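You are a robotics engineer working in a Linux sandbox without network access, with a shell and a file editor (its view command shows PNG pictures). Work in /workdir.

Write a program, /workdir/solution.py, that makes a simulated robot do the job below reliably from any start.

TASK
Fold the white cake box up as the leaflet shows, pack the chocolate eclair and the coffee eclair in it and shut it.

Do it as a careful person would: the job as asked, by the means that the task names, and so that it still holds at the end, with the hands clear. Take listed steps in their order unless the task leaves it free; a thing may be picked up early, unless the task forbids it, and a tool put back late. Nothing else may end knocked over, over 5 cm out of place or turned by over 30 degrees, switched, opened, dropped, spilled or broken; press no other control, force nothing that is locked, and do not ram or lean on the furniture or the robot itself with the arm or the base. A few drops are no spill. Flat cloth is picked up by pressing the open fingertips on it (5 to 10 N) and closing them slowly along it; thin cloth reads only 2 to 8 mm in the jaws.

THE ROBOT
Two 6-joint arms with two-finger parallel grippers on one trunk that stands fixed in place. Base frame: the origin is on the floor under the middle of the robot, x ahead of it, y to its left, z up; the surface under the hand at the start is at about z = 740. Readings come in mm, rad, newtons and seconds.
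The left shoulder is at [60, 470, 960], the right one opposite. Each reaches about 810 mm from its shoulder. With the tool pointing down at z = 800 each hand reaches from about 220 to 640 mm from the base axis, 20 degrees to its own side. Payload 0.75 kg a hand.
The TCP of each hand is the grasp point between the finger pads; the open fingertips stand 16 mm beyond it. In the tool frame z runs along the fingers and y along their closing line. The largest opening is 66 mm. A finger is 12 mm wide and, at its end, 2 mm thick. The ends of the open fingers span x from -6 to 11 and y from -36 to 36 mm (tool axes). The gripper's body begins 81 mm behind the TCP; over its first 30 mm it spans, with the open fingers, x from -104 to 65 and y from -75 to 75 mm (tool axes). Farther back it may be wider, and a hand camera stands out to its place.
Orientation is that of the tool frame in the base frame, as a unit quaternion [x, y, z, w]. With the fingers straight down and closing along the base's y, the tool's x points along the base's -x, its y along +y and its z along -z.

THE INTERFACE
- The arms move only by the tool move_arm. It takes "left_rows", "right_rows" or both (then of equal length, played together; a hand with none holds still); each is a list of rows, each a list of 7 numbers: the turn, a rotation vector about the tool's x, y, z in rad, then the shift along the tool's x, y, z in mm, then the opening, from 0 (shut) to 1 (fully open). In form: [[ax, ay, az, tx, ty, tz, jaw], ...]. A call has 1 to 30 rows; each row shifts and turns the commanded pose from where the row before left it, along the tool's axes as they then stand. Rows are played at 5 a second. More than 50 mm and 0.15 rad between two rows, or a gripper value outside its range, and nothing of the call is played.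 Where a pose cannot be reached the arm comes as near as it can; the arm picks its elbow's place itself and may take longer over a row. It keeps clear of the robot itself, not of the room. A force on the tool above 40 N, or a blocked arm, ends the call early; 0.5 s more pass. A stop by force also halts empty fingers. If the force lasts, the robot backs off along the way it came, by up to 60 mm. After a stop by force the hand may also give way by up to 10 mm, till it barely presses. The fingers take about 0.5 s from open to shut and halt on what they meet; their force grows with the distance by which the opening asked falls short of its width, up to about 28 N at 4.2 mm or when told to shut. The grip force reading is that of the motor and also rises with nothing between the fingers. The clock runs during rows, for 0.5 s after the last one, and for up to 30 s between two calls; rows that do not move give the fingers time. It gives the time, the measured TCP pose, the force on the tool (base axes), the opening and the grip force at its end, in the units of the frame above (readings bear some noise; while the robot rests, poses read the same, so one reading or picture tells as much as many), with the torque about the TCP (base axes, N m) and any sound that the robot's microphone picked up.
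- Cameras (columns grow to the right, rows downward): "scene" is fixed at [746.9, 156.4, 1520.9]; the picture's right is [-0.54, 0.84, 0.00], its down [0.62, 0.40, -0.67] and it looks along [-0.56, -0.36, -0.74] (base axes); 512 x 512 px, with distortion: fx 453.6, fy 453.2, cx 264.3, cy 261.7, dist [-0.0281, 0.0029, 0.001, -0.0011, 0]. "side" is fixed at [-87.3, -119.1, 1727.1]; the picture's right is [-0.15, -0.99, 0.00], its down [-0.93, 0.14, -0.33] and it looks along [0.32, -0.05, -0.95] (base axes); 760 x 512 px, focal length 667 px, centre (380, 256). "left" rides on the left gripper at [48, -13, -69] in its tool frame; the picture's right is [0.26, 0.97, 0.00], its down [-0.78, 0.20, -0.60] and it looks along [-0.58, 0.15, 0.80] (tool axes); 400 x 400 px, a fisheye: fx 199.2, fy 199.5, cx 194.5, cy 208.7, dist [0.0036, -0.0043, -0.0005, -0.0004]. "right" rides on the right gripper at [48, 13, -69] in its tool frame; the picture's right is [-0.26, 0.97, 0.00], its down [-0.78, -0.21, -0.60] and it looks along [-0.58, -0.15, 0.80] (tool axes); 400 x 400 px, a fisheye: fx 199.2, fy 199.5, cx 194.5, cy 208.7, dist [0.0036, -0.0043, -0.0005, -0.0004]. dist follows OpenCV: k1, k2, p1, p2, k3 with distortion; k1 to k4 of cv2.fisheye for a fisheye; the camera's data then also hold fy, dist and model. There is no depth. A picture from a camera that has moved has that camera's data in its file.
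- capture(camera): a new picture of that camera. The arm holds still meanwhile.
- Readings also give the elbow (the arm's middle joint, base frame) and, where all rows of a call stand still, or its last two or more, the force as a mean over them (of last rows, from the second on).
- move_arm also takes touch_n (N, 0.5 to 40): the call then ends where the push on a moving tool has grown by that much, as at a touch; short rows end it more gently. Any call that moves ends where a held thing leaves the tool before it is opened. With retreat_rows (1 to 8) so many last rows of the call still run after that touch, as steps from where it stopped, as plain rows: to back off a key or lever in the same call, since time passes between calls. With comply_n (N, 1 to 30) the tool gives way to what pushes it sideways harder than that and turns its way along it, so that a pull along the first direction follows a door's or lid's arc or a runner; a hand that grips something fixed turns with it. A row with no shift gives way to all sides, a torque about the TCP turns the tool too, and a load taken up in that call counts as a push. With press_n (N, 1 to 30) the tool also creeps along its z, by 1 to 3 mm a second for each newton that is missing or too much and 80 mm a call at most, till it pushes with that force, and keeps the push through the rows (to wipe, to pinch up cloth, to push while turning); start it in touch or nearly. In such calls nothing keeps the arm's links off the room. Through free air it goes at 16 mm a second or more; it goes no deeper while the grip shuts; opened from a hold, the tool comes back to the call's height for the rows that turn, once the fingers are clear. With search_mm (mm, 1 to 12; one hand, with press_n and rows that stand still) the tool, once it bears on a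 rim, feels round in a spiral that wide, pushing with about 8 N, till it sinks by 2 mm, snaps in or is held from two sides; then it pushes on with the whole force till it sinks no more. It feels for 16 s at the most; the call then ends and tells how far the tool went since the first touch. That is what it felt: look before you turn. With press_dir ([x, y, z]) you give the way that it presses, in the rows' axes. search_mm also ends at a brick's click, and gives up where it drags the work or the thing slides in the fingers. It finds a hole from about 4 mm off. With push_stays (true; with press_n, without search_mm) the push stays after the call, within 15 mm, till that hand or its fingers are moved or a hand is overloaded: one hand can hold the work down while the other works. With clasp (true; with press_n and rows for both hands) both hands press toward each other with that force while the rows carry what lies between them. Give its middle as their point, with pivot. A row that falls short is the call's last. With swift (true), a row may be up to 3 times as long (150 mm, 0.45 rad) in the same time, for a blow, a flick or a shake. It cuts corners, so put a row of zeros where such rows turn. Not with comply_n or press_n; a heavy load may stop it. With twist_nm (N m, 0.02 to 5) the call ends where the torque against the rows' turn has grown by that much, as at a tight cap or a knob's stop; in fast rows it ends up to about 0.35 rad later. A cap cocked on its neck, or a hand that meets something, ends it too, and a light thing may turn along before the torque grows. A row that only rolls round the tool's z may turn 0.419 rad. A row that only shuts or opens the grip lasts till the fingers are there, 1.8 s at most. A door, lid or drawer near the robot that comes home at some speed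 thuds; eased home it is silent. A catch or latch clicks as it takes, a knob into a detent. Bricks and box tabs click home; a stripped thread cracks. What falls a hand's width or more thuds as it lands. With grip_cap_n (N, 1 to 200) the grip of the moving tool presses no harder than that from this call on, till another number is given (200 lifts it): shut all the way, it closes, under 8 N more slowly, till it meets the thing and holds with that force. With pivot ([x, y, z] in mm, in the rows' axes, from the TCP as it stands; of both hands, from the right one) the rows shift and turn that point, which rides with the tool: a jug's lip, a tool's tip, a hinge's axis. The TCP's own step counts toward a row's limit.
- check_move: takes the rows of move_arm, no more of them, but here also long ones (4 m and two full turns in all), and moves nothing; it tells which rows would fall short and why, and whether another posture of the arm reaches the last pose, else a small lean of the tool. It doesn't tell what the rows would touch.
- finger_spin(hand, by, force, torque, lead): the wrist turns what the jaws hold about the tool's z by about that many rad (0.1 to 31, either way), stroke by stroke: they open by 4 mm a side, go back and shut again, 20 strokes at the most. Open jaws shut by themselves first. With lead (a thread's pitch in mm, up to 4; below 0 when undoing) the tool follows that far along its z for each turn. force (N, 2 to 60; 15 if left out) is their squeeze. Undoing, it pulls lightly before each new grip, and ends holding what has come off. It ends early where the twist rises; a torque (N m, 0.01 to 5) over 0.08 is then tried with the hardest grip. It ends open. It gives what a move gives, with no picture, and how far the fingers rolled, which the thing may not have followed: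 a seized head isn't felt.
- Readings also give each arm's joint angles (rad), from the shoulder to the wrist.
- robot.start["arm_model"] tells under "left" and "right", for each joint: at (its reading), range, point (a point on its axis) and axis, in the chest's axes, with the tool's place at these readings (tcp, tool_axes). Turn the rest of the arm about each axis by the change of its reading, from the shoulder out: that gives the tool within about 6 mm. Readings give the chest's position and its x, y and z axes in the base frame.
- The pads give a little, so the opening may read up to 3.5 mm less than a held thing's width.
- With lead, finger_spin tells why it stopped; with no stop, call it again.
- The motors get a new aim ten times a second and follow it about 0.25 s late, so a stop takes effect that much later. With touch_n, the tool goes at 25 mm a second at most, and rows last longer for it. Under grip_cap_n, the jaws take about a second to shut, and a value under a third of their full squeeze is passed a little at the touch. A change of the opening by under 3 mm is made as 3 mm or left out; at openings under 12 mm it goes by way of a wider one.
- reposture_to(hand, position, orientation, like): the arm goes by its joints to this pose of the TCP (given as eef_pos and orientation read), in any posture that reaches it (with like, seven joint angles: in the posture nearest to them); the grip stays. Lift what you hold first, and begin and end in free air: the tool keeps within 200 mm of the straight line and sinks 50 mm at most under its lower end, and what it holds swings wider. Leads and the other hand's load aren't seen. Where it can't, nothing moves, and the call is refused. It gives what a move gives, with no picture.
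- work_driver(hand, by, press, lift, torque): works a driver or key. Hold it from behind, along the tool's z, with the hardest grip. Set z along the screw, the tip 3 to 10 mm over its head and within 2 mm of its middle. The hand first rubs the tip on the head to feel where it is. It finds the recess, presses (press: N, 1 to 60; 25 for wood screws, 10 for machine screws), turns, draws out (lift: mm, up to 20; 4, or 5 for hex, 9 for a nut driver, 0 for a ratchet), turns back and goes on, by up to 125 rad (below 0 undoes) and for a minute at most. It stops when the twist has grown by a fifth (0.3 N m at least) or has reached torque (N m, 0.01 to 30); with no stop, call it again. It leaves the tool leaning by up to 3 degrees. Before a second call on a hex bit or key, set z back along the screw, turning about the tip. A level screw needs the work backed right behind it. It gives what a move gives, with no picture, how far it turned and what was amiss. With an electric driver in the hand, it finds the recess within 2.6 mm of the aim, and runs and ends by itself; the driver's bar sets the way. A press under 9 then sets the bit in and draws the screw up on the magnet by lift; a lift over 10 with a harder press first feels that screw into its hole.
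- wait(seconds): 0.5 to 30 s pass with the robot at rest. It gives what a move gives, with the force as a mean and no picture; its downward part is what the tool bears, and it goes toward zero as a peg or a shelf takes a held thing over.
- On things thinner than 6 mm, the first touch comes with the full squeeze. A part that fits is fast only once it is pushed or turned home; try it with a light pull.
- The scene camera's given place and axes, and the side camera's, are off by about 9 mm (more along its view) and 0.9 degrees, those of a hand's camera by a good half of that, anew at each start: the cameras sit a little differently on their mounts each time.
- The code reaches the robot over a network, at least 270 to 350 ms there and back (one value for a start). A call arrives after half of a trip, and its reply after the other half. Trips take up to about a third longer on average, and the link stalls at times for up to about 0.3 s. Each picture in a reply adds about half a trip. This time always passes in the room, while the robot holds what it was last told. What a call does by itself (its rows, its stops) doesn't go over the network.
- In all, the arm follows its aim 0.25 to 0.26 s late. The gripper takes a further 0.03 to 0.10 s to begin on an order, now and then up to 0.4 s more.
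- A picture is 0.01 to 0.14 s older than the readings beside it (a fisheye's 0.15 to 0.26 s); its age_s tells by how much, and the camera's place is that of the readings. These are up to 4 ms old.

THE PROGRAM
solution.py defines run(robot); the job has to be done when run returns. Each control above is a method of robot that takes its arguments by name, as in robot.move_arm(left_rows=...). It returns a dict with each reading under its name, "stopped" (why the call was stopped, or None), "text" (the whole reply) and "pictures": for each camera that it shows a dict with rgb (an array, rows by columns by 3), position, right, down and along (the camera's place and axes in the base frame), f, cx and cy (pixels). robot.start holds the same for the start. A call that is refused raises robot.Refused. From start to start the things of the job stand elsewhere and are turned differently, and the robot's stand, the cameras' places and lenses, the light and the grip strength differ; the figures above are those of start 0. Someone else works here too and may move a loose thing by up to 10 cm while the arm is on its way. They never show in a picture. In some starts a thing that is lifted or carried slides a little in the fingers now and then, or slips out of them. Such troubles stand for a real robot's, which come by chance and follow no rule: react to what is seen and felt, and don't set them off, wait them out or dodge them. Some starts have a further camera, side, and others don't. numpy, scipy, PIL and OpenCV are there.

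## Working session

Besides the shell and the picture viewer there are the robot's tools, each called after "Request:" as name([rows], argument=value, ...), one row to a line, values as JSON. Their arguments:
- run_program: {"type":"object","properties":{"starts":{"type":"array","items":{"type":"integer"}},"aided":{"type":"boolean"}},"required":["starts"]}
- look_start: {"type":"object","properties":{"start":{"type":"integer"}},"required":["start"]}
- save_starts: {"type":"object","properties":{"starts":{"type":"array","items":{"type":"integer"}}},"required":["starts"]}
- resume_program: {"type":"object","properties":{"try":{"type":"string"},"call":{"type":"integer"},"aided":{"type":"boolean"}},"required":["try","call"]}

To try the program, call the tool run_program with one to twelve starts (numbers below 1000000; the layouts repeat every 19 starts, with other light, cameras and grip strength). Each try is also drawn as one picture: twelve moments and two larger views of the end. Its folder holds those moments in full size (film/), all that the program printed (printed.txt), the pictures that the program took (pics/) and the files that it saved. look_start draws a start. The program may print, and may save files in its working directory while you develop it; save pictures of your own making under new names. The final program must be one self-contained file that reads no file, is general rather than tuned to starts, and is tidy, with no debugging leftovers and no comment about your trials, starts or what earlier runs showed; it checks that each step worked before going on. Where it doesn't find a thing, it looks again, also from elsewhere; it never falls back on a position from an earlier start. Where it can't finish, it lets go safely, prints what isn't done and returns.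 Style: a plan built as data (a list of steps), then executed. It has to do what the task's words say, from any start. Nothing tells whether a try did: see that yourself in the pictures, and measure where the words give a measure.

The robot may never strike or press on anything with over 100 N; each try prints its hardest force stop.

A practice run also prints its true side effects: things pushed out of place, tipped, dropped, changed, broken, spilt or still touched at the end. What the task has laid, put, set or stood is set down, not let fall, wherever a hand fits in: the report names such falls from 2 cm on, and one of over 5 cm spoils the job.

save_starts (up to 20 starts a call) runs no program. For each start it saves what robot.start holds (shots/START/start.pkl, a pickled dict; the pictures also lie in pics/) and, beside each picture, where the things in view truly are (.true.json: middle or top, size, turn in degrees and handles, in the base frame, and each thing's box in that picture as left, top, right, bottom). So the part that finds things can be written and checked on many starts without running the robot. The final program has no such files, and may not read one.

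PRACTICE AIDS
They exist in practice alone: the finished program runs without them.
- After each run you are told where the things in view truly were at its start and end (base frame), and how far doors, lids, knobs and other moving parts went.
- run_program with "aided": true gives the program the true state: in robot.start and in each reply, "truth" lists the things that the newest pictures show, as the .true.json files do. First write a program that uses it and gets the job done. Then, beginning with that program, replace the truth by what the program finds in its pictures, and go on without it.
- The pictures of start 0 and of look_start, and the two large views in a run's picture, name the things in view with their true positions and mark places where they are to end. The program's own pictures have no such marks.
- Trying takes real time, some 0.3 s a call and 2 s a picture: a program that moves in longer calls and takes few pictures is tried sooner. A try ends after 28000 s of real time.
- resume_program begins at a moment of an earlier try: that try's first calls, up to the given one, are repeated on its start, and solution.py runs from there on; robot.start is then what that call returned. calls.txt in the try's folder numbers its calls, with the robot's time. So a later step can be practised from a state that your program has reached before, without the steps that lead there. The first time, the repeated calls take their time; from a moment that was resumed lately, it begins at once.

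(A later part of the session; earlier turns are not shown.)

```bash
cd /workdir/dev; cat ops.py plan.py
```

```text
# ---------------------------------------------------------------- standing a wall up with one hand


class Wall:
    """A wall that the right hand folds up alone, one finger on the floor inside it and one outside.

    Its frame lies on the crease, with x outward. bend is how far the hand tilts with the wall in its jaws."""

    def __init__(self, name, u, v, heading, height, yaw, bend):
        self.name, self.height, self.yaw, self.bend = name, height, yaw, bend
        self.frame = pose(turn_z(heading), [u, v, 0])

    def astride(self, tilt, gap, inset, z=BOARD, jaws=None):
        """The inner finger stands inset before the crease, and the outer one gap from it, tilt degrees up."""
        T = self.frame @ by_finger(down(self.yaw, (tilt, 0)), (-inset, 0, z), np.sign(self.yaw), gap)
        return T, gap if jaws is None else jaws

    def gripped(self, tilt, radius, gap=0):
        """The wall is in the jaws, radius from the crease, and leans inward by tilt."""
        return self.frame @ pose(rot(-Y * np.radians(tilt)), Z * BOARD / 2) @ pose(down(self.yaw), Z * radius), gap

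    def squeezed(self, angle, squeeze=2.0):
        """The inner finger stands well inside, and the outer one bends the wall over to the angle."""
        c, s = np.cos(np.radians(angle)), np.sin(np.radians(angle))
        x, z = 46 + 31 * c + 1.5 * s, 31 * s - 1.5 * c - 1.5
        return self.astride(np.degrees(np.arctan2(z, x)), np.hypot(x, z), 46, jaws=np.hypot(x, z) - squeeze)

    def lookout(self):
        return self.astride(0, 60, 20)[0]

    def poses(self):
        goals = [self.astride(-3, min(SPAN, self.height + 17), 11), self.astride(20, 50, 4), self.astride(42, 45, 3),
                 self.gripped(0, 12), self.gripped(self.bend, 18)]
        return [("right", T) for T, _ in goals]


def land(bench, wall, tilt, gap, inset, push, z=BOARD):
    bench.move("right", wall.astride(tilt, gap, inset, 60), rest=0)
    bench.move("right", wall.astride(tilt, gap, inset, z + 9), step=14)
    bench.settle("right")
    bench.move("right", wall.astride(tilt, gap, inset, z), step=3, rest=0)
    bench.bear("right", -push * Z, rest=3)


def let_wall_go(bench, wall, tilt, gap, inset):
    here = bench.where("right")
    bench.bear("right", 0 * Z)
    bench.move("right", here, here, wall.astride(tilt, gap, inset, 5), wall.astride(0, gap, inset, 25), rest=0)


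def lift_edge(bench, wall, angle, attempt):
    """Slides the outer finger up to the flat wall's edge, squeezes, pulls and tilts, which starts the crease."""
    wide = min(SPAN, wall.height + 17)
    inset, jaws = wide - wall.height, wall.height + 4
    tilt = (-2.1, -2.9, -1.3)[attempt % 3] + 0.6 * min(angle, 3)
    top = 37 if wall.name == "top" else 29
    bench.box.expect(wall.name, 14, 10)
    land(bench, wall, -6, wide, inset - 7, 4, 0.105 * wide)
    bench.move("right", wall.astride(-6, wide, inset + 3, 0.105 * wide), step=2)
    bench.move("right", wall.astride(tilt, wide, inset + 3), turn=0.03, rest=0)
    bench.bear("right", -21 * Z - 4 * wall.frame[:3, 0], rest=3)
    bench.bear("right", -21 * Z - 9 * wall.frame[:3, 0])
    bench.move("right", wall.astride(tilt, wide - 3, inset + 1, jaws=jaws), rest=4, grip_cap_n=13)
    bench.move("right", wall.astride(19, wide - 5, inset, jaws=jaws), turn=0.05, rest=2)
    bench.move("right", wall.astride(top, wide - 6, inset + 2, jaws=jaws), turn=0.03, rest=18)
    let_wall_go(bench, wall, top, wide, inset + 2)


def lift_further(bench, wall, angle):
    """With the inner finger in the crease, swings the wall higher by its edge."""
    gap = 4 + wall.height * np.cos(np.radians(angle)) + (1.5 - 0.087 * wall.height) * np.sin(np.radians(angle))
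    wide = min(SPAN, gap + 12)
    bench.box.expect(wall.name, angle + 12, 12)
    land(bench, wall, 0, wide, 4, 14)
    bench.move("right", wall.astride(0, gap, 4, jaws=gap - 9), rest=5, grip_cap_n=12)
    gap = bench.arms["right"].width - 2.5
    bench.move("right", wall.astride(42, gap, 3, jaws=gap - 9), turn=0.05, rest=28)
    let_wall_go(bench, wall, 42, wide, 3)


def bend_in_jaws(bench, wall, angle):
    """Shuts the jaws on the half-raised wall and holds it beyond upright, since card springs back."""
    gap = wall.height * np.cos(np.radians(min(angle, 80))) + 14
    bench.box.expect(wall.name, 0.6 * (88 + wall.bend), 14)
    bench.move("right", wall.astride(0, gap, 3, 60), rest=0)
    bench.move("right", wall.astride(0, gap, 3, 9), step=14)
    bench.move("right", wall.astride(0, 3, 3, 11, jaws=0), step=1.5, rest=3, grip_cap_n=28)
    radius = max(18.0, bench.arms["right"].tip()[2, 3] - TABLE)
    bench.bear("right", -3 * Z)
    bench.trace("right", [wall.gripped(tilt, radius) for tilt in (*np.arange(0, wall.bend, 3.5), wall.bend)], rest=2)
    bench.wait(9)
    bench.bear("right", 0 * Z)
    bench.move("right", *[wall.gripped(tilt, radius) for tilt in np.linspace(wall.bend, 0, 9)])
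    bench.move("right", wall.gripped(0, radius, 30), wall.gripped(0, 70, 30), rest=0)


def bend_flat(bench, wall):
    """Lays the wall nearly flat on the panel it hangs on, so that it springs back to upright."""
    bench.box.expect(wall.name, 88, 12)
    if wall.name == "near wing":
        bench.box.expect("far wing", 92, 8)
    bench.move("right", wall.astride(15, SPAN, 36, 60), rest=0)
    bench.move("right", wall.astride(15, SPAN, 36, 12), step=14)
    bench.settle("right")
    bench.move("right", wall.astride(15, SPAN, 46, 10), wall.astride(15, SPAN, 46), step=4, rest=0)
    bench.bear("right", -22 * Z, rest=3)
    bench.move("right", wall.astride(20, 62, 46), rest=0, grip_cap_n=28)
    bench.trace("right", [wall.squeezed(angle) for angle in range(80, 169, 4)], rest=3)
    bench.wait(8)
    bench.move("right", *[wall.squeezed(angle, 0) for angle in range(168, 100, -12)], rest=0)
    here = bench.where("right")
    bench.bear("right", 0 * Z)
    bench.move("right", here, here, wall.astride(25, SPAN, 46, 8), wall.astride(15, SPAN, 46, 70), rest=0)


def raise_wall(bench, attempt, wall):
    """One stage of standing a wall up, chosen by how far up it is."""
    bench.park("left")
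    bench.inspect("right", wall.lookout(), SPAN)
    angle = max(0.0, bench.box.angles[wall.name])
    if angle < 13:
        lift_edge(bench, wall, angle, attempt)
    elif angle < 39:
        lift_further(bench, wall, angle)
    elif angle > 58 and "wing" in wall.name:
        bend_flat(bench, wall)
    else:
        bend_in_jaws(bench, wall, angle)
    bench.inspect("right", wall.lookout(), SPAN)


# ---------------------------------------------------------------- the ears


class Ear:
    """An ear of a standing side wall, swung inward between the half-open fingers of one hand."""

    def __init__(self, name, hand, lean, gap):
        self.name, self.hand, self.lean, self.gap = name, hand, lean, gap
        self.corner = np.array([1 if "far" in name else -1, 1 if "front" in name else -1, 0])

    def axes(self, angle):
        """The ear's direction from its crease, and the way it is pushed."""
        c, s = np.cos(np.radians(angle)), np.sin(np.radians(angle))
        return self.corner * [-s, c, 0], self.corner * [-c, -s, 0]

    def forked(self, angle, z=17.0, play=0.0, splay=1.8):
        along, push = self.axes(angle)
        R = down(self.corner[0] * self.corner[1] * (angle - 90), self.lean)
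        point = self.corner * [81.5 + splay, 83.3, 0] + Z * z + 44 * along - (BOARD / 2 + play) * push
        return by_finger(R, point, -np.sign(R[:, 1] @ push), self.gap), self.gap

    def prodded(self, angle, z=32.0, play=0.0):
        along, push = self.axes(angle)
        return pose(down(0, (0, 18)), self.corner * [82.5, 83.3, 0] + Z * z + 40 * along - (9 + play) * push), 0

    def poses(self):
        return [(self.hand, self.forked(angle)[0]) for angle in (0, 45, 90, 132)]


def fold_ear(bench, attempt, ear):
    hand, loose = ear.hand, ear.gap / 2
    bench.inspect(hand, ear.forked(0)[0], ear.gap)
    first = float(np.clip(bench.box.angles[ear.name], 0, 80))
    bench.box.expect(ear.name, 74, 25)
    splay = 47 * np.cos(np.radians(bench.box.angles[ear.name.split()[0] + " side"]))
    bench.move(hand, ear.forked(first, 87, loose - BOARD / 2, splay), rest=0)
    bench.move(hand, ear.forked(first, 58, loose - BOARD / 2, splay), step=14)
    bench.settle(hand)
    bench.move(hand, ear.forked(first, 40, loose - BOARD / 2, splay), ear.forked(first, 17, loose / 2), step=8)
    bench.trace(hand, [ear.forked(angle) for angle in np.arange(first, 136, 3)])
    bench.wait(8)
    bench.trace(hand, [ear.forked(angle, 17, loose * min(1, (135 - angle) / 30)) for angle in range(135, 80, -6)])
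    bench.move(hand, ear.forked(81, 75, loose), step=14, rest=0)
    bench.inspect(hand, ear.forked(90)[0])


def overfold_ears(bench, attempt, ears):
    """Bends the back ears far in, so that they stand square and leave the back wall room."""
    bench.inspect("right", ears[0].prodded(70)[0], 0)
    for ear in ears:
        bench.box.expect(ear.name, 90, 6)
        bench.move("right", ear.prodded(66, 100, 5), rest=0)
        bench.move("right", ear.prodded(66, 32, 5), step=14)
        bench.trace("right", [ear.prodded(angle) for angle in range(70, 156, 5)], rest=25)
        bench.trace("right", [ear.prodded(angle) for angle in range(150, 69, -10)])
        bench.move("right", ear.prodded(70, 100), rest=0)
    bench.inspect("right", ears[-1].prodded(70)[0])


# ---------------------------------------------------------------- the front wall


def on_inner(front, inner, gap, off=0.0):
    """The inner wall is between the left hand's jaws."""
    frame = panel_poses({"front": front, "top": inner})["inner"]
    return frame @ pose(rot(-X * np.pi / 2) @ down(0, (15, 0)), [-8, 164 + off, BOARD / 2]), gap


def lift_front(bench, attempt):
    """Lifts the front wall by the inner wall till it stays off the table, so that a finger fits under it."""
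    bench.inspect("left", on_inner(0, 64, 0, 20)[0], 34)
    front, inner = max(0.0, bench.box.angles["front"]), bench.box.angles["top"]
    bench.box.expect("front", 22, 12)
    bench.box.expect("top", inner, 8)
    bench.box.expect("near side", bench.box.angles["near side"] - 3, 8)
    bench.move("left", on_inner(front, inner, 34, 55), rest=0)
    bench.move("left", on_inner(front, inner, 34), step=12)
    bench.settle("left")
    bench.move("left", on_inner(front, inner, 0), rest=3, grip_cap_n=28)
    arc = [on_inner(front + (45 - front) * t, inner + (56 - inner) * t, 0) for t in np.linspace(0, 1, 21)]
    bench.follow("left", [bench.world(goal) for goal in arc])
    bench.wait(7)
    bench.move("left", on_inner(35, 59, 0), on_inner(26, inner, 0), step=3, rest=0)
    bench.move("left", on_inner(26, inner, 34), on_inner(26, inner, 34, 55), rest=0)
    bench.inspect("left", scoop(170, 0)[0], SPAN)


def scoop(v, z, tilt=45, gap=SPAN, lean=0):
    """The left hand, aslant, with its lower finger at a point before the front wall and the other over it."""
    return by_finger(down(0, (lean, -tilt)), (-12, v, z), 1, gap), gap


def on_front(angle):
    c, s = np.cos(np.radians(angle)), np.sin(np.radians(angle))
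    return scoop(86.6 + 38 * c + 1.5 * s, max(4.5, 1.5 + 38 * s - 1.5 * c), np.interp(angle, (50, 82), (45, 62)))


ROLL = [(93.4, 39, 65, 43, 0), (97.6, 37, 44, 38, 0), (94.2, 35.7, 29, 39, 2), (90.2, 31, 19, 38, 6),
        (88.5, 24, 16, 35, 10), (88, 19, 14, 29, 14), (88, 17, 10, 18, 18), (88, 17, 6, 11, 22)]
LATCHED = {"top": (178, 3), **dict.fromkeys(("front", "far side", "near side", "far front ear", "near front ear"), (89, 3))}
SPRUNG = {"top": (98, 14), "front": (52, 10), **dict.fromkeys(("far side", "near side", "far front ear", "near front ear"), (82, 6))}
PINCH = pose(down(0, (27, 0)), [-22, 82.5, 15])


def on_roll(u, v, z, lean=(-18, 20)):
    return pose(down(-90, lean), [u, v, z]), 0


def press_roll(bench, u, v, lean, force):
    bench.move("right", on_roll(u, v, 68, lean), step=12, grip_cap_n=200)
    bench.settle("right")
    bench.move("right", on_roll(u, v, 54, lean), step=2.5, rest=0)
    bench.bear("right", -force * Z, rest=16)
    bench.bear("right", 0 * Z, rest=3)
    bench.move("right", on_roll(u, v, 75, lean), step=12, rest=0)


def roll_front(bench, attempt):
    """Swings the front wall up, rolls the inner wall over the ears and presses its tabs into their slots."""
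    bench.inspect("left", scoop(170, 0)[0], SPAN)
    front, clicks = bench.box.angles["front"], bench.clicks
    first = max(5.0, front - 14)
    v, z = 99 + 49 * np.cos(np.radians(front)), max(4.5, 38 * np.sin(np.radians(first)))
    bench.box.expect("front", 35, 12)
    bench.box.expect("top", 68, 8)
    bench.move("left", scoop(v + 45, z + 45), rest=0, grip_cap_n=200)
    bench.move("left", scoop(v + 6, z + 6), step=12)
    bench.settle("left")
    bench.move("left", scoop(v, z), on_front(first), step=3)
    bench.follow("left", [bench.world(on_front(angle)) for angle in np.arange(first, 83, 3)], patience=1)
    for key in ROLL:
        bench.follow("left", bench.arms["left"].course([bench.world(scoop(*key))], 2, 0.025), patience=1)
    bench.move("left", (PINCH, 8), step=2, turn=0.03, rest=4)
    bench.box = bench.box.supposing({**LATCHED, "top": (166, 6)})
    bench.bear("right", 0 * Z, rest=2)
    bench.holder = None
    bench.move("right", shifted(bench.where("right"), [0, -20, 70]), rest=0)
    bench.bear("left", -8 * Z, rest=2)
    for v in (80, 78, 82, 76, 80):
        bench.move("right", on_roll(60, 50, 110), rest=3)
        bench.observe("right")
        press_roll(bench, 60, v, (-18, 20), 31)
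        if bench.clicks > clicks:
            break
    bench.move("right", on_roll(30, -40, HOVER), rest=0)
    bench.bear("left", 0 * Z, rest=2)
    bench.move("left", (shifted(bench.where("left"), 6 * Y), SPAN), rest=6)
    bench.park("left")
    bench.inspect("right", on_roll(0, 80, 0, (0, -4))[0], 0)
    if bench.box.angles["front"] > 80:
        press_roll(bench, 0, 80, (0, -4), 27)
        bench.inspect("right", on_roll(0, 80, 0, (0, -4))[0])


# ---------------------------------------------------------------- the back wall and the lid


def lid_point(back, lid, length, off):
    """A point so far along the lid from its crease, and so far off its outer face."""
    return apply(panel_poses({"back": back, "lid": lid})["lid"], [0, -135.5 - length, -off])


def behind_lid(back, lid, length, tilt, off, gap=0):
    """The right hand's upper fingertip at a point of the lid's outer face."""
    return by_finger(down(0, (0, tilt)), lid_point(back, lid, length, off), 1, gap), gap


def lid_course(keys, gap, step):
    course = []
    for a, b in zip(np.array(keys, float), np.array(keys[1:], float)):
        distance, angle = apart(behind_lid(*a, gap)[0], behind_lid(*b, gap)[0])
        count = int(max(distance / step, angle / 0.05, 1))
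        course += [behind_lid(*(a + (b - a) * k / count), gap) for k in range(1, count + 1)]
    return course


def on_flap(lift, flap, gap, off=0.0):
    """The lid's flap is between the jaws, with the lid lifted by so many degrees."""
< truncated lines 312-323 >
... 80, 0)[0], 30)
    first = max(0.0, bench.box.angles["back"] + bench.box.angles["lid"])
    bench.box.expect("back", 11, 8)
    bench.box.expect("lid", 6, 8)
    bench.move("right", on_flap(first, flap, 30, 60), rest=0)
    bench.move("right", on_flap(first, flap, 30), step=14)
    bench.settle("right")
    bench.move("right", on_flap(first, flap, 0), rest=3, grip_cap_n=20)
    bench.trace("right", [on_flap(lift, flap, 0) for lift in np.arange(first, 49, 2.5)], rest=30)
    bench.trace("right", [on_flap(lift, flap, 0) for lift in range(45, 20, -3)])
    bench.move("right", on_flap(20, flap, 30), on_flap(20, flap, 30, 60), rest=0)
    bench.inspect("right", from_behind(-340, 0, 20)[0])


BACK_UP = [(3, 7, 128, 50, 2), (25, 25, 115, 62, 2), (45, 28, 70, 62, 2), (70, 28, 40, 60, 2), (92, 32, 30, 55, 1)]


def raise_back(bench, attempt):
    """Pushes the back wall upright from under the lid."""
    bench.inspect("right", from_behind(-340, 0, 20)[0], 0)
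    bench.box.expect("back", 42, 12)
    bench.box.expect("lid", 9, 8)
    bench.move("right", from_behind(-330, 12), rest=0, grip_cap_n=200)
    bench.move("right", from_behind(-262, 12), step=10, rest=0)
    bench.trace("right", lid_course(BACK_UP, 0, 3.5), rest=2)
    bench.wait(8)
    bench.trace("right", lid_course([BACK_UP[-1], (45, 15, 40, 58, 6)], 0, 6), rest=0)
    bench.move("right", from_behind(-300, 80), rest=0)
    bench.inspect("right", from_behind(-300, 0, 20)[0])


def on_corner(lid):
    """The right hand spans the back edge: one finger behind the upright back wall, one on the lid."""
    low, high = np.array([0, -88.3, 42]), lid_point(90, lid, 48, 0)
    _, v, z = high - low
    return pose(down(0, (0, np.degrees(np.arctan2(z, v)))), (low + high) / 2), np.hypot(v, z)


def shoehorn(v, z):
    """The left hand's fingers as a ramp for the flap, their inner corner at a point."""
    return pose(down(90, (0, -17)), [0, v + 4.6, z - 1.4]), 56


SHUT = {"back": (88, 2), "lid": (86, 8), "flap": (88, 4), "far wing": (90, 2), "near wing": (90, 2)}
AJAR = {"back": (58, 10), "lid": (30, 14), "flap": (60, 8)}
BACKSTOP = pose(down(90, (0, -35)), [0, 90, 43])


def shut_lid(bench, attempt):
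    """Swings the lid over against the left hand's backing, tucks the flap in and presses the lid home."""
    bench.park("left")
    bench.inspect("right", from_behind(-300, 0, 20)[0], 64)
    bench.inspect("left", shifted(BACKSTOP, 25 * Y), 56)
    bench.move("left", (shifted(BACKSTOP, [0, 25, 40]), 56), shifted(BACKSTOP, 10 * Y), step=12)
    bench.settle("left")
    bench.move("left", BACKSTOP, step=3)
    back, lid, flap = (bench.box.angles[name] for name in ("back", "lid", "flap"))
    length = next((l for l in range(50, 120, 5) if lid_point(back, lid, l, 18)[2] > 61), 120)
    keys = [(back, lid, length, 60, 18), (back + 3, lid, length, 60, 2), (max(70, back + 6), lid + 8, 40, 55, 2),
            (91, lid + 14, 36, 46, 1), (91, 56, 44, 38, 1), (91, 66, 50, 31, 1)]
    start, gap = behind_lid(*keys[0], 64)
    bench.move("right", (shifted(start, [0, -300 - start[1, 3], 25]), gap), rest=0)
    bench.move("right", start, step=14)
    bench.trace("right", lid_course(keys, 64, 2.5), rest=2)
    bench.move("right", on_corner(67), step=2, turn=0.02, rest=3, grip_cap_n=200)
    bench.move("left", shifted(BACKSTOP, [0, 30, 10]), shoehorn(112, 80), step=12)
    bench.settle("left")
    bench.bear("left", -6 * Y)
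    bench.move("left", shoehorn(95, 77), shoehorn(82, 68), shoehorn(69, 62), step=3, rest=2)

    def together(lids, vs, zs):
        bench.play({"left": [bench.world(shoehorn(v, z)) for v, z in zip(vs, zs)],
                    "right": [bench.world(on_corner(angle)) for angle in lids]}, rest=2)

    together(np.linspace(67, 70, 4), [69] * 4, np.linspace(62, 55, 4))
    bench.bear("right", -10 * Z + 3 * Y)
    lids = np.linspace(70, 84, 18)
    together(lids, np.maximum(69, 69 + 1.2 * (lids - 77)), [55] * len(lids))
    bench.bear("left", 0 * Z)
    bench.move("left", shoehorn(100, 66), step=4)
    bench.bear("right", 0 * Z, rest=2)
    bench.move("right", shifted(bench.where("right"), [0, -10, 40]), step=5, rest=0)
    bench.move("right", shifted(bench.where("right"), [0, -120, 40]), rest=0)
    bench.move("left", shoehorn(170, 100), rest=0)
    for hand in HANDS:
        bench.park(hand)
    bench.wait(5)
    bench.inspect("left", pose(down(-90, (0, -20)), [0, 150, 0]))
    bench.park("left")


# ---------------------------------------------------------------- the eclairs

SLOTS = [np.array([u, -8.0, BOARD]) for u in (31, -31)]
OVER_BOX = pose(down(-90, (0, -12)), [0, 30, 0])


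def from_walls(points):
    """How far the nearest of the points (box frame) stays from the box's walls."""
    u, v, z = points.T
    return np.maximum(z - 54, np.abs(np.maximum(np.abs(u) - 82, np.abs(v) - 83)) - 5).min()


def packed_places(bench):
    return [place_of(bench.world(T)) for T in bench.packed]


def count_packed(bench):
    """Looks into the box and notes the eclairs that lie on its floor, clear of where the wings and the flap go."""
    bench.inspect("left", OVER_BOX, SPAN)
    view, bench.packed = bench.view("left"), []
    for _ in range(2):
        place, likeness = find_eclair(view, bench.box.place, (63, 49), packed_places(bench))
        T = inv(on_table(bench.box.place)) @ on_table(place)
        if likeness > 0.42 and np.all(np.abs(apply(T, list(product((-14, 14), (-50, 50), [0]))) + 4 * Y) < 77):
            bench.packed.append(T)


def find_loose_eclair(bench):
    """Looks for an eclair outside the box: over the tray first, then farther round and toward the box."""
    tray, found = bench.tray[:2], []
    for centre in (tray, (tray + bench.box.place[:2]) / 2, tray + [0, 110], tray + [100, 0], tray - [100, 0],
                   bench.box.place[:2]):
        bench.travel("left", pose(down(-60), [max(centre[0] + 10, 260), centre[1] - 25, TABLE + 150]), SPAN, HOVER, rest=3)
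        found.append(find_eclair(bench.view("left"), centre, (126, 126), packed_places(bench)))
        if found[-1][1] > 0.58:
            break
    place, likeness = max(found, key=lambda find: find[1])
    if likeness < 0.36:
        raise Blocked("no loose eclair is in sight")
    return place


def choose_grasp(bench, place):
    """The hand's pose in the eclair's frame, and the eclair's pose in the box, that suit the arm best."""
    B = on_table(bench.box.place)
    slots = [max(SLOTS, key=lambda slot: abs(slot[0] - bench.packed[0][0, 3]))] if bench.packed else SLOTS

    def cost(choice):
        grasp, slot = choice
        poses = (on_table(place) @ grasp, B @ slot @ grasp)
        return 4 * grasp[0, 2] ** 2 + grasp[1, 2] ** 2 + sum(
            bench.strain("left", T) + lack(from_walls(apply(inv(B) @ T, HAND_POINTS)), 8)
            + lack(bench.from_leaflet(apply(T, HAND_POINTS)), 20) for T in poses)

    grasps = [pose(down(yaw, lean), Z * (5 + 0.3 * abs(lean[0])))
              for yaw in (90, -90) for lean in product(range(-18, 19, 6), range(-30, 31, 6))]
    return min(product(grasps, [pose(turn_z(yaw), slot) for slot in slots for yaw in (0, 180)]), key=cost)


def take_eclair(bench, place, grasp):
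    """Comes down on an eclair, looking at it on the way, and takes it gently by its sides; returns the hand's pose."""
    bench.travel("left", at_height(on_table(place) @ grasp, TABLE + 90), 56, HOVER, rest=3)
    for reach, height in ((35, 38), (9, 0)):
        seen, likeness = find_eclair(bench.view("left"), place, (reach, reach), packed_places(bench))
        turn = (seen[2] - place[2] + 90) % 180 - 90
        if likeness < 0.36 or abs(turn) > 15:
            raise Blocked("the eclair is no longer where it was seen")
        place = np.array([*seen[:2], place[2] + turn])
        on_tray = np.all(np.abs(apply(inv(on_table(bench.tray)), [*place[:2], TABLE])[:2]) < TRAY_HALF + 10)
        pick = shifted(on_table(place) @ grasp, Z * (4 if on_tray else 1))
        bench.go("left", shifted(pick, height * Z), step=8, rest=2)
        bench.settle("left")
    bench.go("left", (pick, 0), rest=8, grip_cap_n=4)
    return pick


def check_hold(bench):
    if not 18 < bench.arms["left"].width < 40:
        raise Blocked("the jaws hold no eclair")


def set_down(bench, goal):
    """Carries the held eclair just over the box's walls, lowers it till the hand is at the goal and lets it go."""
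    arm = bench.arms["left"]
    check_hold(bench)
    bench.rise("left", 80, step=10, rest=0)
    bench.play({"left": arm.swing(at_height(goal, TABLE + 80), 0)}, rest=3)
    check_hold(bench)
    bench.go("left", shifted(goal, 24 * Z), step=10)
    bench.settle("left")
    check_hold(bench)
    bench.go("left", shifted(goal, Z), step=4, rest=2)
    bench.go("left", (arm.aim, 46), rest=4)
    bench.rise("left", 80, step=10, rest=0)


def pack_eclair(bench, attempt, count):
    """Moves one eclair into the box; if the way there is blocked, puts it back."""
    bench.park("right")
    count_packed(bench)
    if len(bench.packed) >= count:
        return
    place = find_loose_eclair(bench)
    grasp, slot = choose_grasp(bench, place)
    pick = take_eclair(bench, place, grasp)
    try:
        set_down(bench, bench.world(slot @ grasp))
    except Blocked:
        set_down(bench, pick)
        raise
    count_packed(bench)


# ---------------------------------------------------------------- the plan

# act(bench, attempt, *things) makes one attempt, and done(bench) judges it by what was last seen. poses are
# those that the hands must be able to take (box frame); holder is the hand that pins the box down meanwhile;
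# outcomes are the states that an attempt may leave the box in.
Step = namedtuple("Step", "words act things done poses holder tries outcomes", defaults=[()])


def at_least(**angles):
    return lambda bench: all(bench.box.angles[name.replace("_", " ")] >= angle for name, angle in angles.items())


def stands(name, angle):
    return lambda bench: bench.box.angles[name] >= angle


def holds(count):
    return lambda bench: len(bench.packed) >= count


def is_shut(bench):
    return bench.box.angles["back"] > 80 and bench.box.angles["back"] + bench.box.angles["lid"] > 174


def taking(hand, *goals):
    return [(hand, goal[0] if isinstance(goal, tuple) else goal) for goal in goals]


def build_plan():
    """The leaflet's steps in their order, with the packing before the last."""
    left_ahead = ("left", pose(down(90, (5, -35)), [0, 60, BOARD]))
    left_inside = ("left", pose(down(90, (5, -33)), [0, 22, BOARD]))
    right_upright = ("right", pose(down(90, (0, 15)), [0, -30, BOARD]))
    right_leaning = ("right", pose(down(-90, (0, 25)), [0, 3, BOARD]))
    sides = [Wall("far side", 81.5, 0, 0, 49, 90, 55), Wall("near side", -81.5, 0, 180, 49, -90, 55)]
    inner = Wall("top", 0, 135.6, 90, 53, -90, 32)
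    wings = [Wall("far wing", 77.2, -232, 0, 40, 90, 25), Wall("near wing", -77.2, -232, 180, 40, -90, 25)]
    flap = Wall("flap", 0, -299.1, -90, 40, 90, 12)
    back_ears = [Ear(f"{side} back ear", "right", (0, 10), 14) for side in SIDES]
    front_ears = [Ear("far front ear", "left", (12, -32), 25), Ear("near front ear", "left", (0, -30), 25)]

    rolling = (taking("left", on_inner(0, 64, 0), on_inner(45, 56, 0), scoop(150, 4), on_front(5), on_front(82))
               + taking("left", *[scoop(*key) for key in ROLL], PINCH) + taking("right", on_roll(60, 80, 54)))
    lifting = taking("right", on_flap(0, 59, 0), on_flap(48, 59, 0), from_behind(-330, 12),
                     *[behind_lid(*key) for key in BACK_UP[1:]])
    packing = taking("left", *[pose(down(90, (0, -24)), slot + 6 * Z) for slot in SLOTS])
    shutting = taking("left", BACKSTOP, shoehorn(69, 55)) + taking("right", behind_lid(42, 9, 50, 60, 18, 64), on_corner(84))
    finishing = lifting + packing + shutting

    return [
        Step("find the things and calibrate", survey, (), lambda bench: bench.calibrated, [], None, 3),
        *[Step(f"stand the {wall.name} wall up", raise_wall, (wall,), stands(wall.name, 72), wall.poses(), None, 12)
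          for wall in sides],
        *[Step(f"fold the {ear.name} in", fold_ear, (ear,), stands(ear.name, 55), ear.poses(), holder, 3)
          for ears, holder in ((back_ears, left_ahead), (front_ears, right_upright)) for ear in ears],
        Step("lift the inner wall's edge", raise_wall, (inner,), stands("top", 57), inner.poses(), None, 14),
        Step("lift the front wall off the table", lift_front, (), stands("front", 15), rolling, right_leaning, 3),
        Step("roll the inner wall into its slots", roll_front, (), stands("front", 82), rolling, right_leaning, 4,
             (LATCHED, SPRUNG)),
        *[Step(f"stand the lid's {wall.name} up", raise_wall, (wall,), stands(wall.name, 86), wall.poses(), None, 14)
          for wall in wings],
        Step("stand the lid's flap up", raise_wall, (flap,), stands("flap", 51), flap.poses(), None, 12),
        Step("set the back ears square", overfold_ears, (back_ears,), at_least(far_back_ear=80, near_back_ear=80),
             finishing, left_inside, 2),
        Step("lift the lid off the table", lift_lid, (),
             lambda bench: bench.box.angles["back"] + bench.box.angles["lid"] > 11, finishing, left_inside, 3),
        Step("raise the back wall", raise_back, (), stands("back", 30), finishing, left_inside, 3),
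        Step("pack the first eclair", pack_eclair, (1,), holds(1), packing, None, 5),
        Step("pack the second eclair", pack_eclair, (2,), holds(2), packing, None, 5),
        Step("shut the lid", shut_lid, (), is_shut, shutting, None, 4, (SHUT, AJAR)),
    ]


def needs(step):
    return step.poses + ([step.holder] if step.holder else [])


def perform(bench, step, following):
    """Attempts a step till it is seen to be done; False if it never is."""
    bench.outcomes = step.outcomes
    for attempt in range(step.tries):
        try:
            if step.poses:
                bench.make_room(needs(step), needs(following))
            bench.hold(step.holder)
            step.act(bench, attempt, *step.things)
        except Blocked as reason:
            print(f"{step.words}: {reason}")
            if not recover(bench):
                continue
        if step.done(bench):
            return True
    return False


def recover(bench):
    """Draws both hands clear and looks at the box afresh; False if that fails too."""
    for _ in range(3):
        try:
            bench.back_off()
            if bench.calibrated:
                bench.observe(*HANDS)
            return True
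        except Blocked:
            pass
    return False


def run(robot):
    bench, plan = Bench(robot), build_plan()
    for index, step in enumerate(plan):
        if not perform(bench, step, plan[min(index + 1, len(plan) - 1)]):
            recover(bench)
            print("Not done:", "; ".join(step.words for step in plan[index:]))
            return
    print("The box is folded, packed and shut.")
```

```bash
cd /workdir/dev; cat rig.py; sed -n 308,326p ops.py
```

```text
# ---------------------------------------------------------------- moving the hands

HANDS = ("left", "right")
SPAN = 66.0
REACH = 598.0
DOWN = np.diag([-1.0, 1.0, -1.0])
SOFTNESS = np.radians([0.45, 0.22, 0.2, 0.25, 0.25, 1.0])
# The hand's shape, from its fingertips: a finger from its inner face, and the rest as rods (two ends and a radius).
FINGER = np.array([(x, y, 2 - z) for z in range(0, 90, 8) for x in (-7 - 0.36 * z, 7 + 0.18 * z) for y in (-2, 4 + 0.36 * z)])
HAND_RODS = [((0, 0, -135), (0, 0, -215), 46), ((0, -55, -112), (0, 55, -112), 30), ((-85, 0, -120), (-40, 0, -130), 34),
             ((52, 0, -105), (40, 0, -115), 26)]
BALL = np.array([unit(way) for way in product((-1, 0, 1), repeat=3) if any(way)])


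class Blocked(Exception):
    """An attempt cannot go on; the step may be tried again."""


def down(yaw=0.0, lean=(0.0, 0.0)):
    """Fingers down, turned by yaw about the vertical, then swung by so many degrees to point toward lean."""
    return rot(np.cross(np.radians([lean[0], lean[1], 0.0]), Z)) @ turn_z(yaw) @ DOWN


def by_finger(R, point, sign, gap):
    """The pose that puts the tip of the finger on the tool's sign * y side at a point."""
    return pose(R, np.asarray(point, float) - R[:, 1] * sign * gap / 2)


def between(A, B, t):
    return pose(A[:3, :3] @ rot(rotvec(A[:3, :3].T @ B[:3, :3]) * t), A[:3, 3] + (B[:3, 3] - A[:3, 3]) * t)


def apart(A, B):
    return np.linalg.norm(B[:3, 3] - A[:3, 3]), np.linalg.norm(rotvec(A[:3, :3].T @ B[:3, :3]))


def shifted(T, by):
    return pose(T[:3, :3], T[:3, 3] + by)


def at_height(T, z):
    return shifted(T, Z * (z - T[2, 3]))


class Arm:
    """One arm: its calibration, and the commands that bring the true fingertips to a pose.

    A push (newtons, base axes) is made by commanding the soft joints beyond the pose."""

    def __init__(self, name):
        self.name = name
        self.offsets, self.mount = np.zeros(6), MOUNT[name]
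        self.q = self.command = self.aim = None
        self.adrift = True
        self.gap = self.width = SPAN
        self.way, self.trim = np.zeros(6), np.zeros(6)
        self.push, self.load = np.zeros(3), np.zeros(3)

    def tip(self):
        return forward(self.name, self.q + self.offsets) @ TIP

    def camera(self):
        return forward(self.name, self.q + self.offsets) @ self.mount

    def bodies(self):
        """Convex point sets that together enclose the arm and its hand."""
        _, joints, _ = chain(self.name, self.q + self.offsets)
        elbow, wrist, tip = joints[2], joints[3], self.tip()
        links = [(joints[1], 62, elbow, 62), (elbow, 62, 0.7 * elbow + 0.3 * wrist, 56), (elbow, 42, wrist, 42)]
        links += [(apply(tip, a), radius, apply(tip, b), radius) for a, b, radius in HAND_RODS]
        fingers = [apply(tip, (FINGER + Y * self.width / 2) * [1, sign, 1]) for sign in (1, -1)]
        return fingers + [np.concatenate([a + BALL * r, b + BALL * s]) for a, r, b, s in links]

    def joints_for(self, T):
        q = inverse(self.name, T @ inv(TIP))
        return None if q is None else q - self.offsets

    def stretch(self, T):
        """From the shoulder to the wrist."""
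        return apply(T, [-TIP[0, 3], 0, -TIP[2, 3] - HAND_LENGTH]) - SHOULDER[self.name]

    def within_reach(self, T):
        stretch = self.stretch(T)
        return shifted(T, -unit(stretch) * max(0.0, np.linalg.norm(stretch) - REACH))

    def slack(self, q):
        """By how much each joint sags under the arm's weight, and by how much friction holds it back."""
        T, points, axes = chain(self.name, q)
        hand = T[:3, 3] - 100 * T[:3, 2]

        def lever(point, joint):
            return axes[joint] @ np.cross(Z, point - points[joint]) / 1000

        shoulder = 0.6 * lever(points[2], 1) + 0.8 * lever(points[3], 1) + lever(hand, 1)
        elbow = 0.8 * lever(points[3], 2) + lever(hand, 2)
        sag = [0, -1.32 * shoulder, -0.4 * elbow, -6 * lever(hand, 3), -3 * lever(hand, 4), 0]
        return np.radians(sag), np.radians([0.1, 0.08 + 0.68 * shoulder, 0.3, 0.1, 0.11, 0.1])

    def rebase(self):
        """Takes the arm to be commanded to where it stands."""
        self.command, self.aim = forward(self.name, self.q + self.slack(self.q)[0]), self.tip()
        self.way, self.trim, self.load = np.zeros(6), np.zeros(6), np.zeros(3)
        self.adrift = True

    def row(self, T, gap):
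        q, before = self.joints_for(T), self.joints_for(self.aim)
        if before is not None:
            self.way = np.clip(self.way + (q - before) / np.radians(0.12), -1, 1)
        sag, friction = self.slack(q)
        self.load = self.load + np.clip(self.push - self.load, -7, 7)
        give = SOFTNESS * (jacobian(self.name, q)[:3].T @ self.load) / 1000
        step = untwist(inv(self.command) @ forward(self.name, q + sag + friction * self.way + give + self.trim))
        step /= max(1.0, np.linalg.norm(step[:3]) / 0.148, np.linalg.norm(step[3:]) / 49)
        self.command, self.aim, self.gap = self.command @ twist(step), T, gap
        return [float(x) for x in (*step, np.clip(gap / SPAN, 0, 1))]

    def parts(self, A, B):
        """Into how many rows the way from A to B has to be split."""
        distance, angle = apart(A, B)
        a, b = self.joints_for(A), self.joints_for(B)
        turn = 0 if a is None or b is None else np.abs(a - b).max()
        return int(np.ceil(max(distance / 32, angle / 0.115, turn / 0.17, 1) - 1e-6))

    def course(self, stops, step=28.0, turn=0.09):
        """Evenly spaced poses and openings through the stops, each a pose or a pose with an opening."""
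        A, gap, out = self.aim, self.gap, []
        for stop in stops:
            B, to = stop if isinstance(stop, tuple) else (stop, gap)
            distance, angle = apart(A, B)
            count = int(np.ceil(max(distance / step, angle / turn, abs(to - gap) / 22, 1) - 1e-6))
            out += [(between(A, B, k / count), gap + (to - gap) * k / count) for k in range(1, count + 1)]
            A, gap = B, to
        return out

    def swing(self, T, gap):
        """A course to T in which all joints turn evenly, and the tips stay above the straight line."""
        a, b = self.joints_for(self.aim), self.joints_for(T)
        if a is None or b is None:
            return self.course([(T, gap)])
        count, out = self.parts(self.aim, T), []
        for t in np.arange(1, count + 1) / count:
            P = forward(self.name, a + (b - a) * t + self.offsets) @ TIP
            line = self.aim[2, 3] + (T[2, 3] - self.aim[2, 3]) * t
            out.append((self.within_reach(at_height(P, max(P[2, 3], line))), self.gap + (gap - self.gap) * t))
        return out


class Rig:
    """The robot, moved by the poses of its fingertips."""

    def __init__(self, robot):
        self.robot = robot
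        self.arms = {name: Arm(name) for name in HANDS}
        self.clicks = 0
        self.note(robot.start)
        for arm in self.arms.values():
            arm.rebase()

    def note(self, reply):
        for name, arm in self.arms.items():
            if f"{name}_joint angles" in reply:
                arm.q = np.delete(np.array(reply[f"{name}_joint angles"], float), 2)
                arm.width = reply[f"{name}_grip_width"]
        for heard in re.findall(r"heard:.*", reply.get("text", "")):
            self.clicks += heard.count("click")
        return reply

    def call(self, control, **arguments):
        try:
            return self.note(getattr(self.robot, control)(**arguments))
        except self.robot.Refused as refusal:
            raise Blocked(f"{control} was refused: {refusal}") from None

    def wait(self, seconds):
        self.call("wait", seconds=seconds)

    def anchor(self, hand):
        """In free air: gives the arm an absolute command where it is, so that the commanded pose is known."""
        arm = self.arms[hand]
        arm.rebase()
        self.call("reposture_to", hand=hand, position=arm.command[:3, 3].tolist(),
                  orientation=Rotation.from_matrix(arm.command[:3, :3]).as_quat().tolist())
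        arm.aim, arm.adrift = arm.tip(), False

    def refine(self, courses):
        """Pads the courses to one length, and splits the rows in which a joint would turn too far."""
        out = {hand: [(self.arms[hand].aim, None)] for hand in courses}
        for k in range(max(map(len, courses.values()))):
            goals = {hand: course[min(k, len(course) - 1)] for hand, course in courses.items()}
            parts = max(self.arms[hand].parts(out[hand][-1][0], T) for hand, (T, _) in goals.items())
            for hand, (T, gap) in goals.items():
                out[hand] += [(between(out[hand][-1][0], T, i / parts), gap) for i in range(1, parts + 1)]
        for hand, course in out.items():
            if any(self.arms[hand].joints_for(T) is None for T, _ in course[1:]):
                raise Blocked(f"out of the {hand} hand's reach")
        return {hand: course[1:] for hand, course in out.items()}

    def play(self, courses, rest=1, patience=3, **options):
        """Plays lists of (pose, opening) for one hand or both, going on after so many stops."""
        courses = {hand: course + course[-1:] * rest for hand, course in self.refine(courses).items()}
        while any(courses.values()):
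            rows = {f"{hand}_rows": [self.arms[hand].row(*goal) for goal in course[:30]]
                    for hand, course in courses.items()}
            reply = self.call("move_arm", **rows, **options)
            if "out of reach" in reply["text"]:
                for hand in courses:
                    self.arms[hand].rebase()
                raise Blocked("a pose was out of reach")
            if reply["stopped"]:
                courses, patience = self.take_up(courses, reply["stopped"]), patience - 1
                if patience < 0:
                    raise Blocked(reply["stopped"])
                courses = self.refine(courses)
            else:
                courses = {hand: course[30:] for hand, course in courses.items()}

    def take_up(self, courses, stop):
        """What is left to play after a stop, which takes the push off both hands."""
        row = re.search(r"row (\d+)", stop)
        done = int(row.group(1)) - 1 if row else min(30, *map(len, courses.values())) - 1
        left = {}
        for hand, arm in self.arms.items():
            if hand in courses:
                left[hand] = [(arm.within_reach(arm.tip()), courses[hand][done][1])] * 3 + courses[hand][done:]
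            elif arm.push.any():
                left[hand] = [(arm.aim, arm.gap)]
            arm.rebase()
        return left

    def go(self, hand, *stops, step=28.0, turn=0.09, **options):
        self.play({hand: self.arms[hand].course(stops, step, turn)}, **options)

    def follow(self, hand, course, **options):
        """Plays a course against a load, trimming the command by what the hand lags."""
        arm = self.arms[hand]
        for first in range(0, len(course), 7):
            self.play({hand: course[first:first + 7]}, **options)
            arm.trim = np.clip(arm.trim + 0.6 * (arm.joints_for(arm.aim) - arm.q), -0.03, 0.03)

    def error(self, hand):
        arm = self.arms[hand]
        return arm.tip()[:3, 3] - arm.aim[:3, 3]

    def settle(self, hand):
        """In free air: trims the command till the fingertips are where they were sent."""
        arm = self.arms[hand]
        for _ in range(2):
            if np.linalg.norm(self.error(hand)) > 1.5:
                arm.trim = np.clip(arm.trim + 0.8 * (arm.joints_for(arm.aim) - arm.q), -0.02, 0.02)
                self.go(hand, arm.aim)

    def rise(self, hand, height, **options):
        arm = self.arms[hand]
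        if arm.aim[2, 3] < TABLE + height - 2:
            self.go(hand, arm.within_reach(at_height(arm.aim, TABLE + height)), **options)

    def travel(self, hand, T, gap=None, height=100.0, rest=1):
        """Up to a height over the table, and from there through free air to T."""
        arm = self.arms[hand]
        self.rise(hand, height, rest=0)
        if arm.adrift:
            self.anchor(hand)
        arm.trim = np.zeros(6)
        self.play({hand: arm.swing(arm.within_reach(T), arm.gap if gap is None else gap)}, rest, patience=0)


def on_flap(lift, flap, gap, off=0.0):
    """The lid's flap is between the jaws, with the lid lifted by so many degrees."""
    frame = panel_poses({"back": 0.45 * lift, "lid": 0.55 * lift, "flap": flap})["flap"]
    return frame @ pose(rot(X * np.pi / 2) @ down(), [0, -313.1 - off, BOARD / 2]), gap


def from_behind(v, z, tilt=50, gap=0):
    return pose(down(0, (0, tilt)), [0, v, z]), gap


def lift_lid(bench, attempt):
    """Lifts the lid by its flap till it stays off the table, so that a finger fits under it."""
    flap = bench.box.angles["flap"]
    bench.inspect("right", on_flap(0, 80, 0)[0], 30)
    first = max(0.0, bench.box.angles["back"] + bench.box.angles["lid"])
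    bench.box.expect("back", 11, 8)
    bench.box.expect("lid", 6, 8)
```

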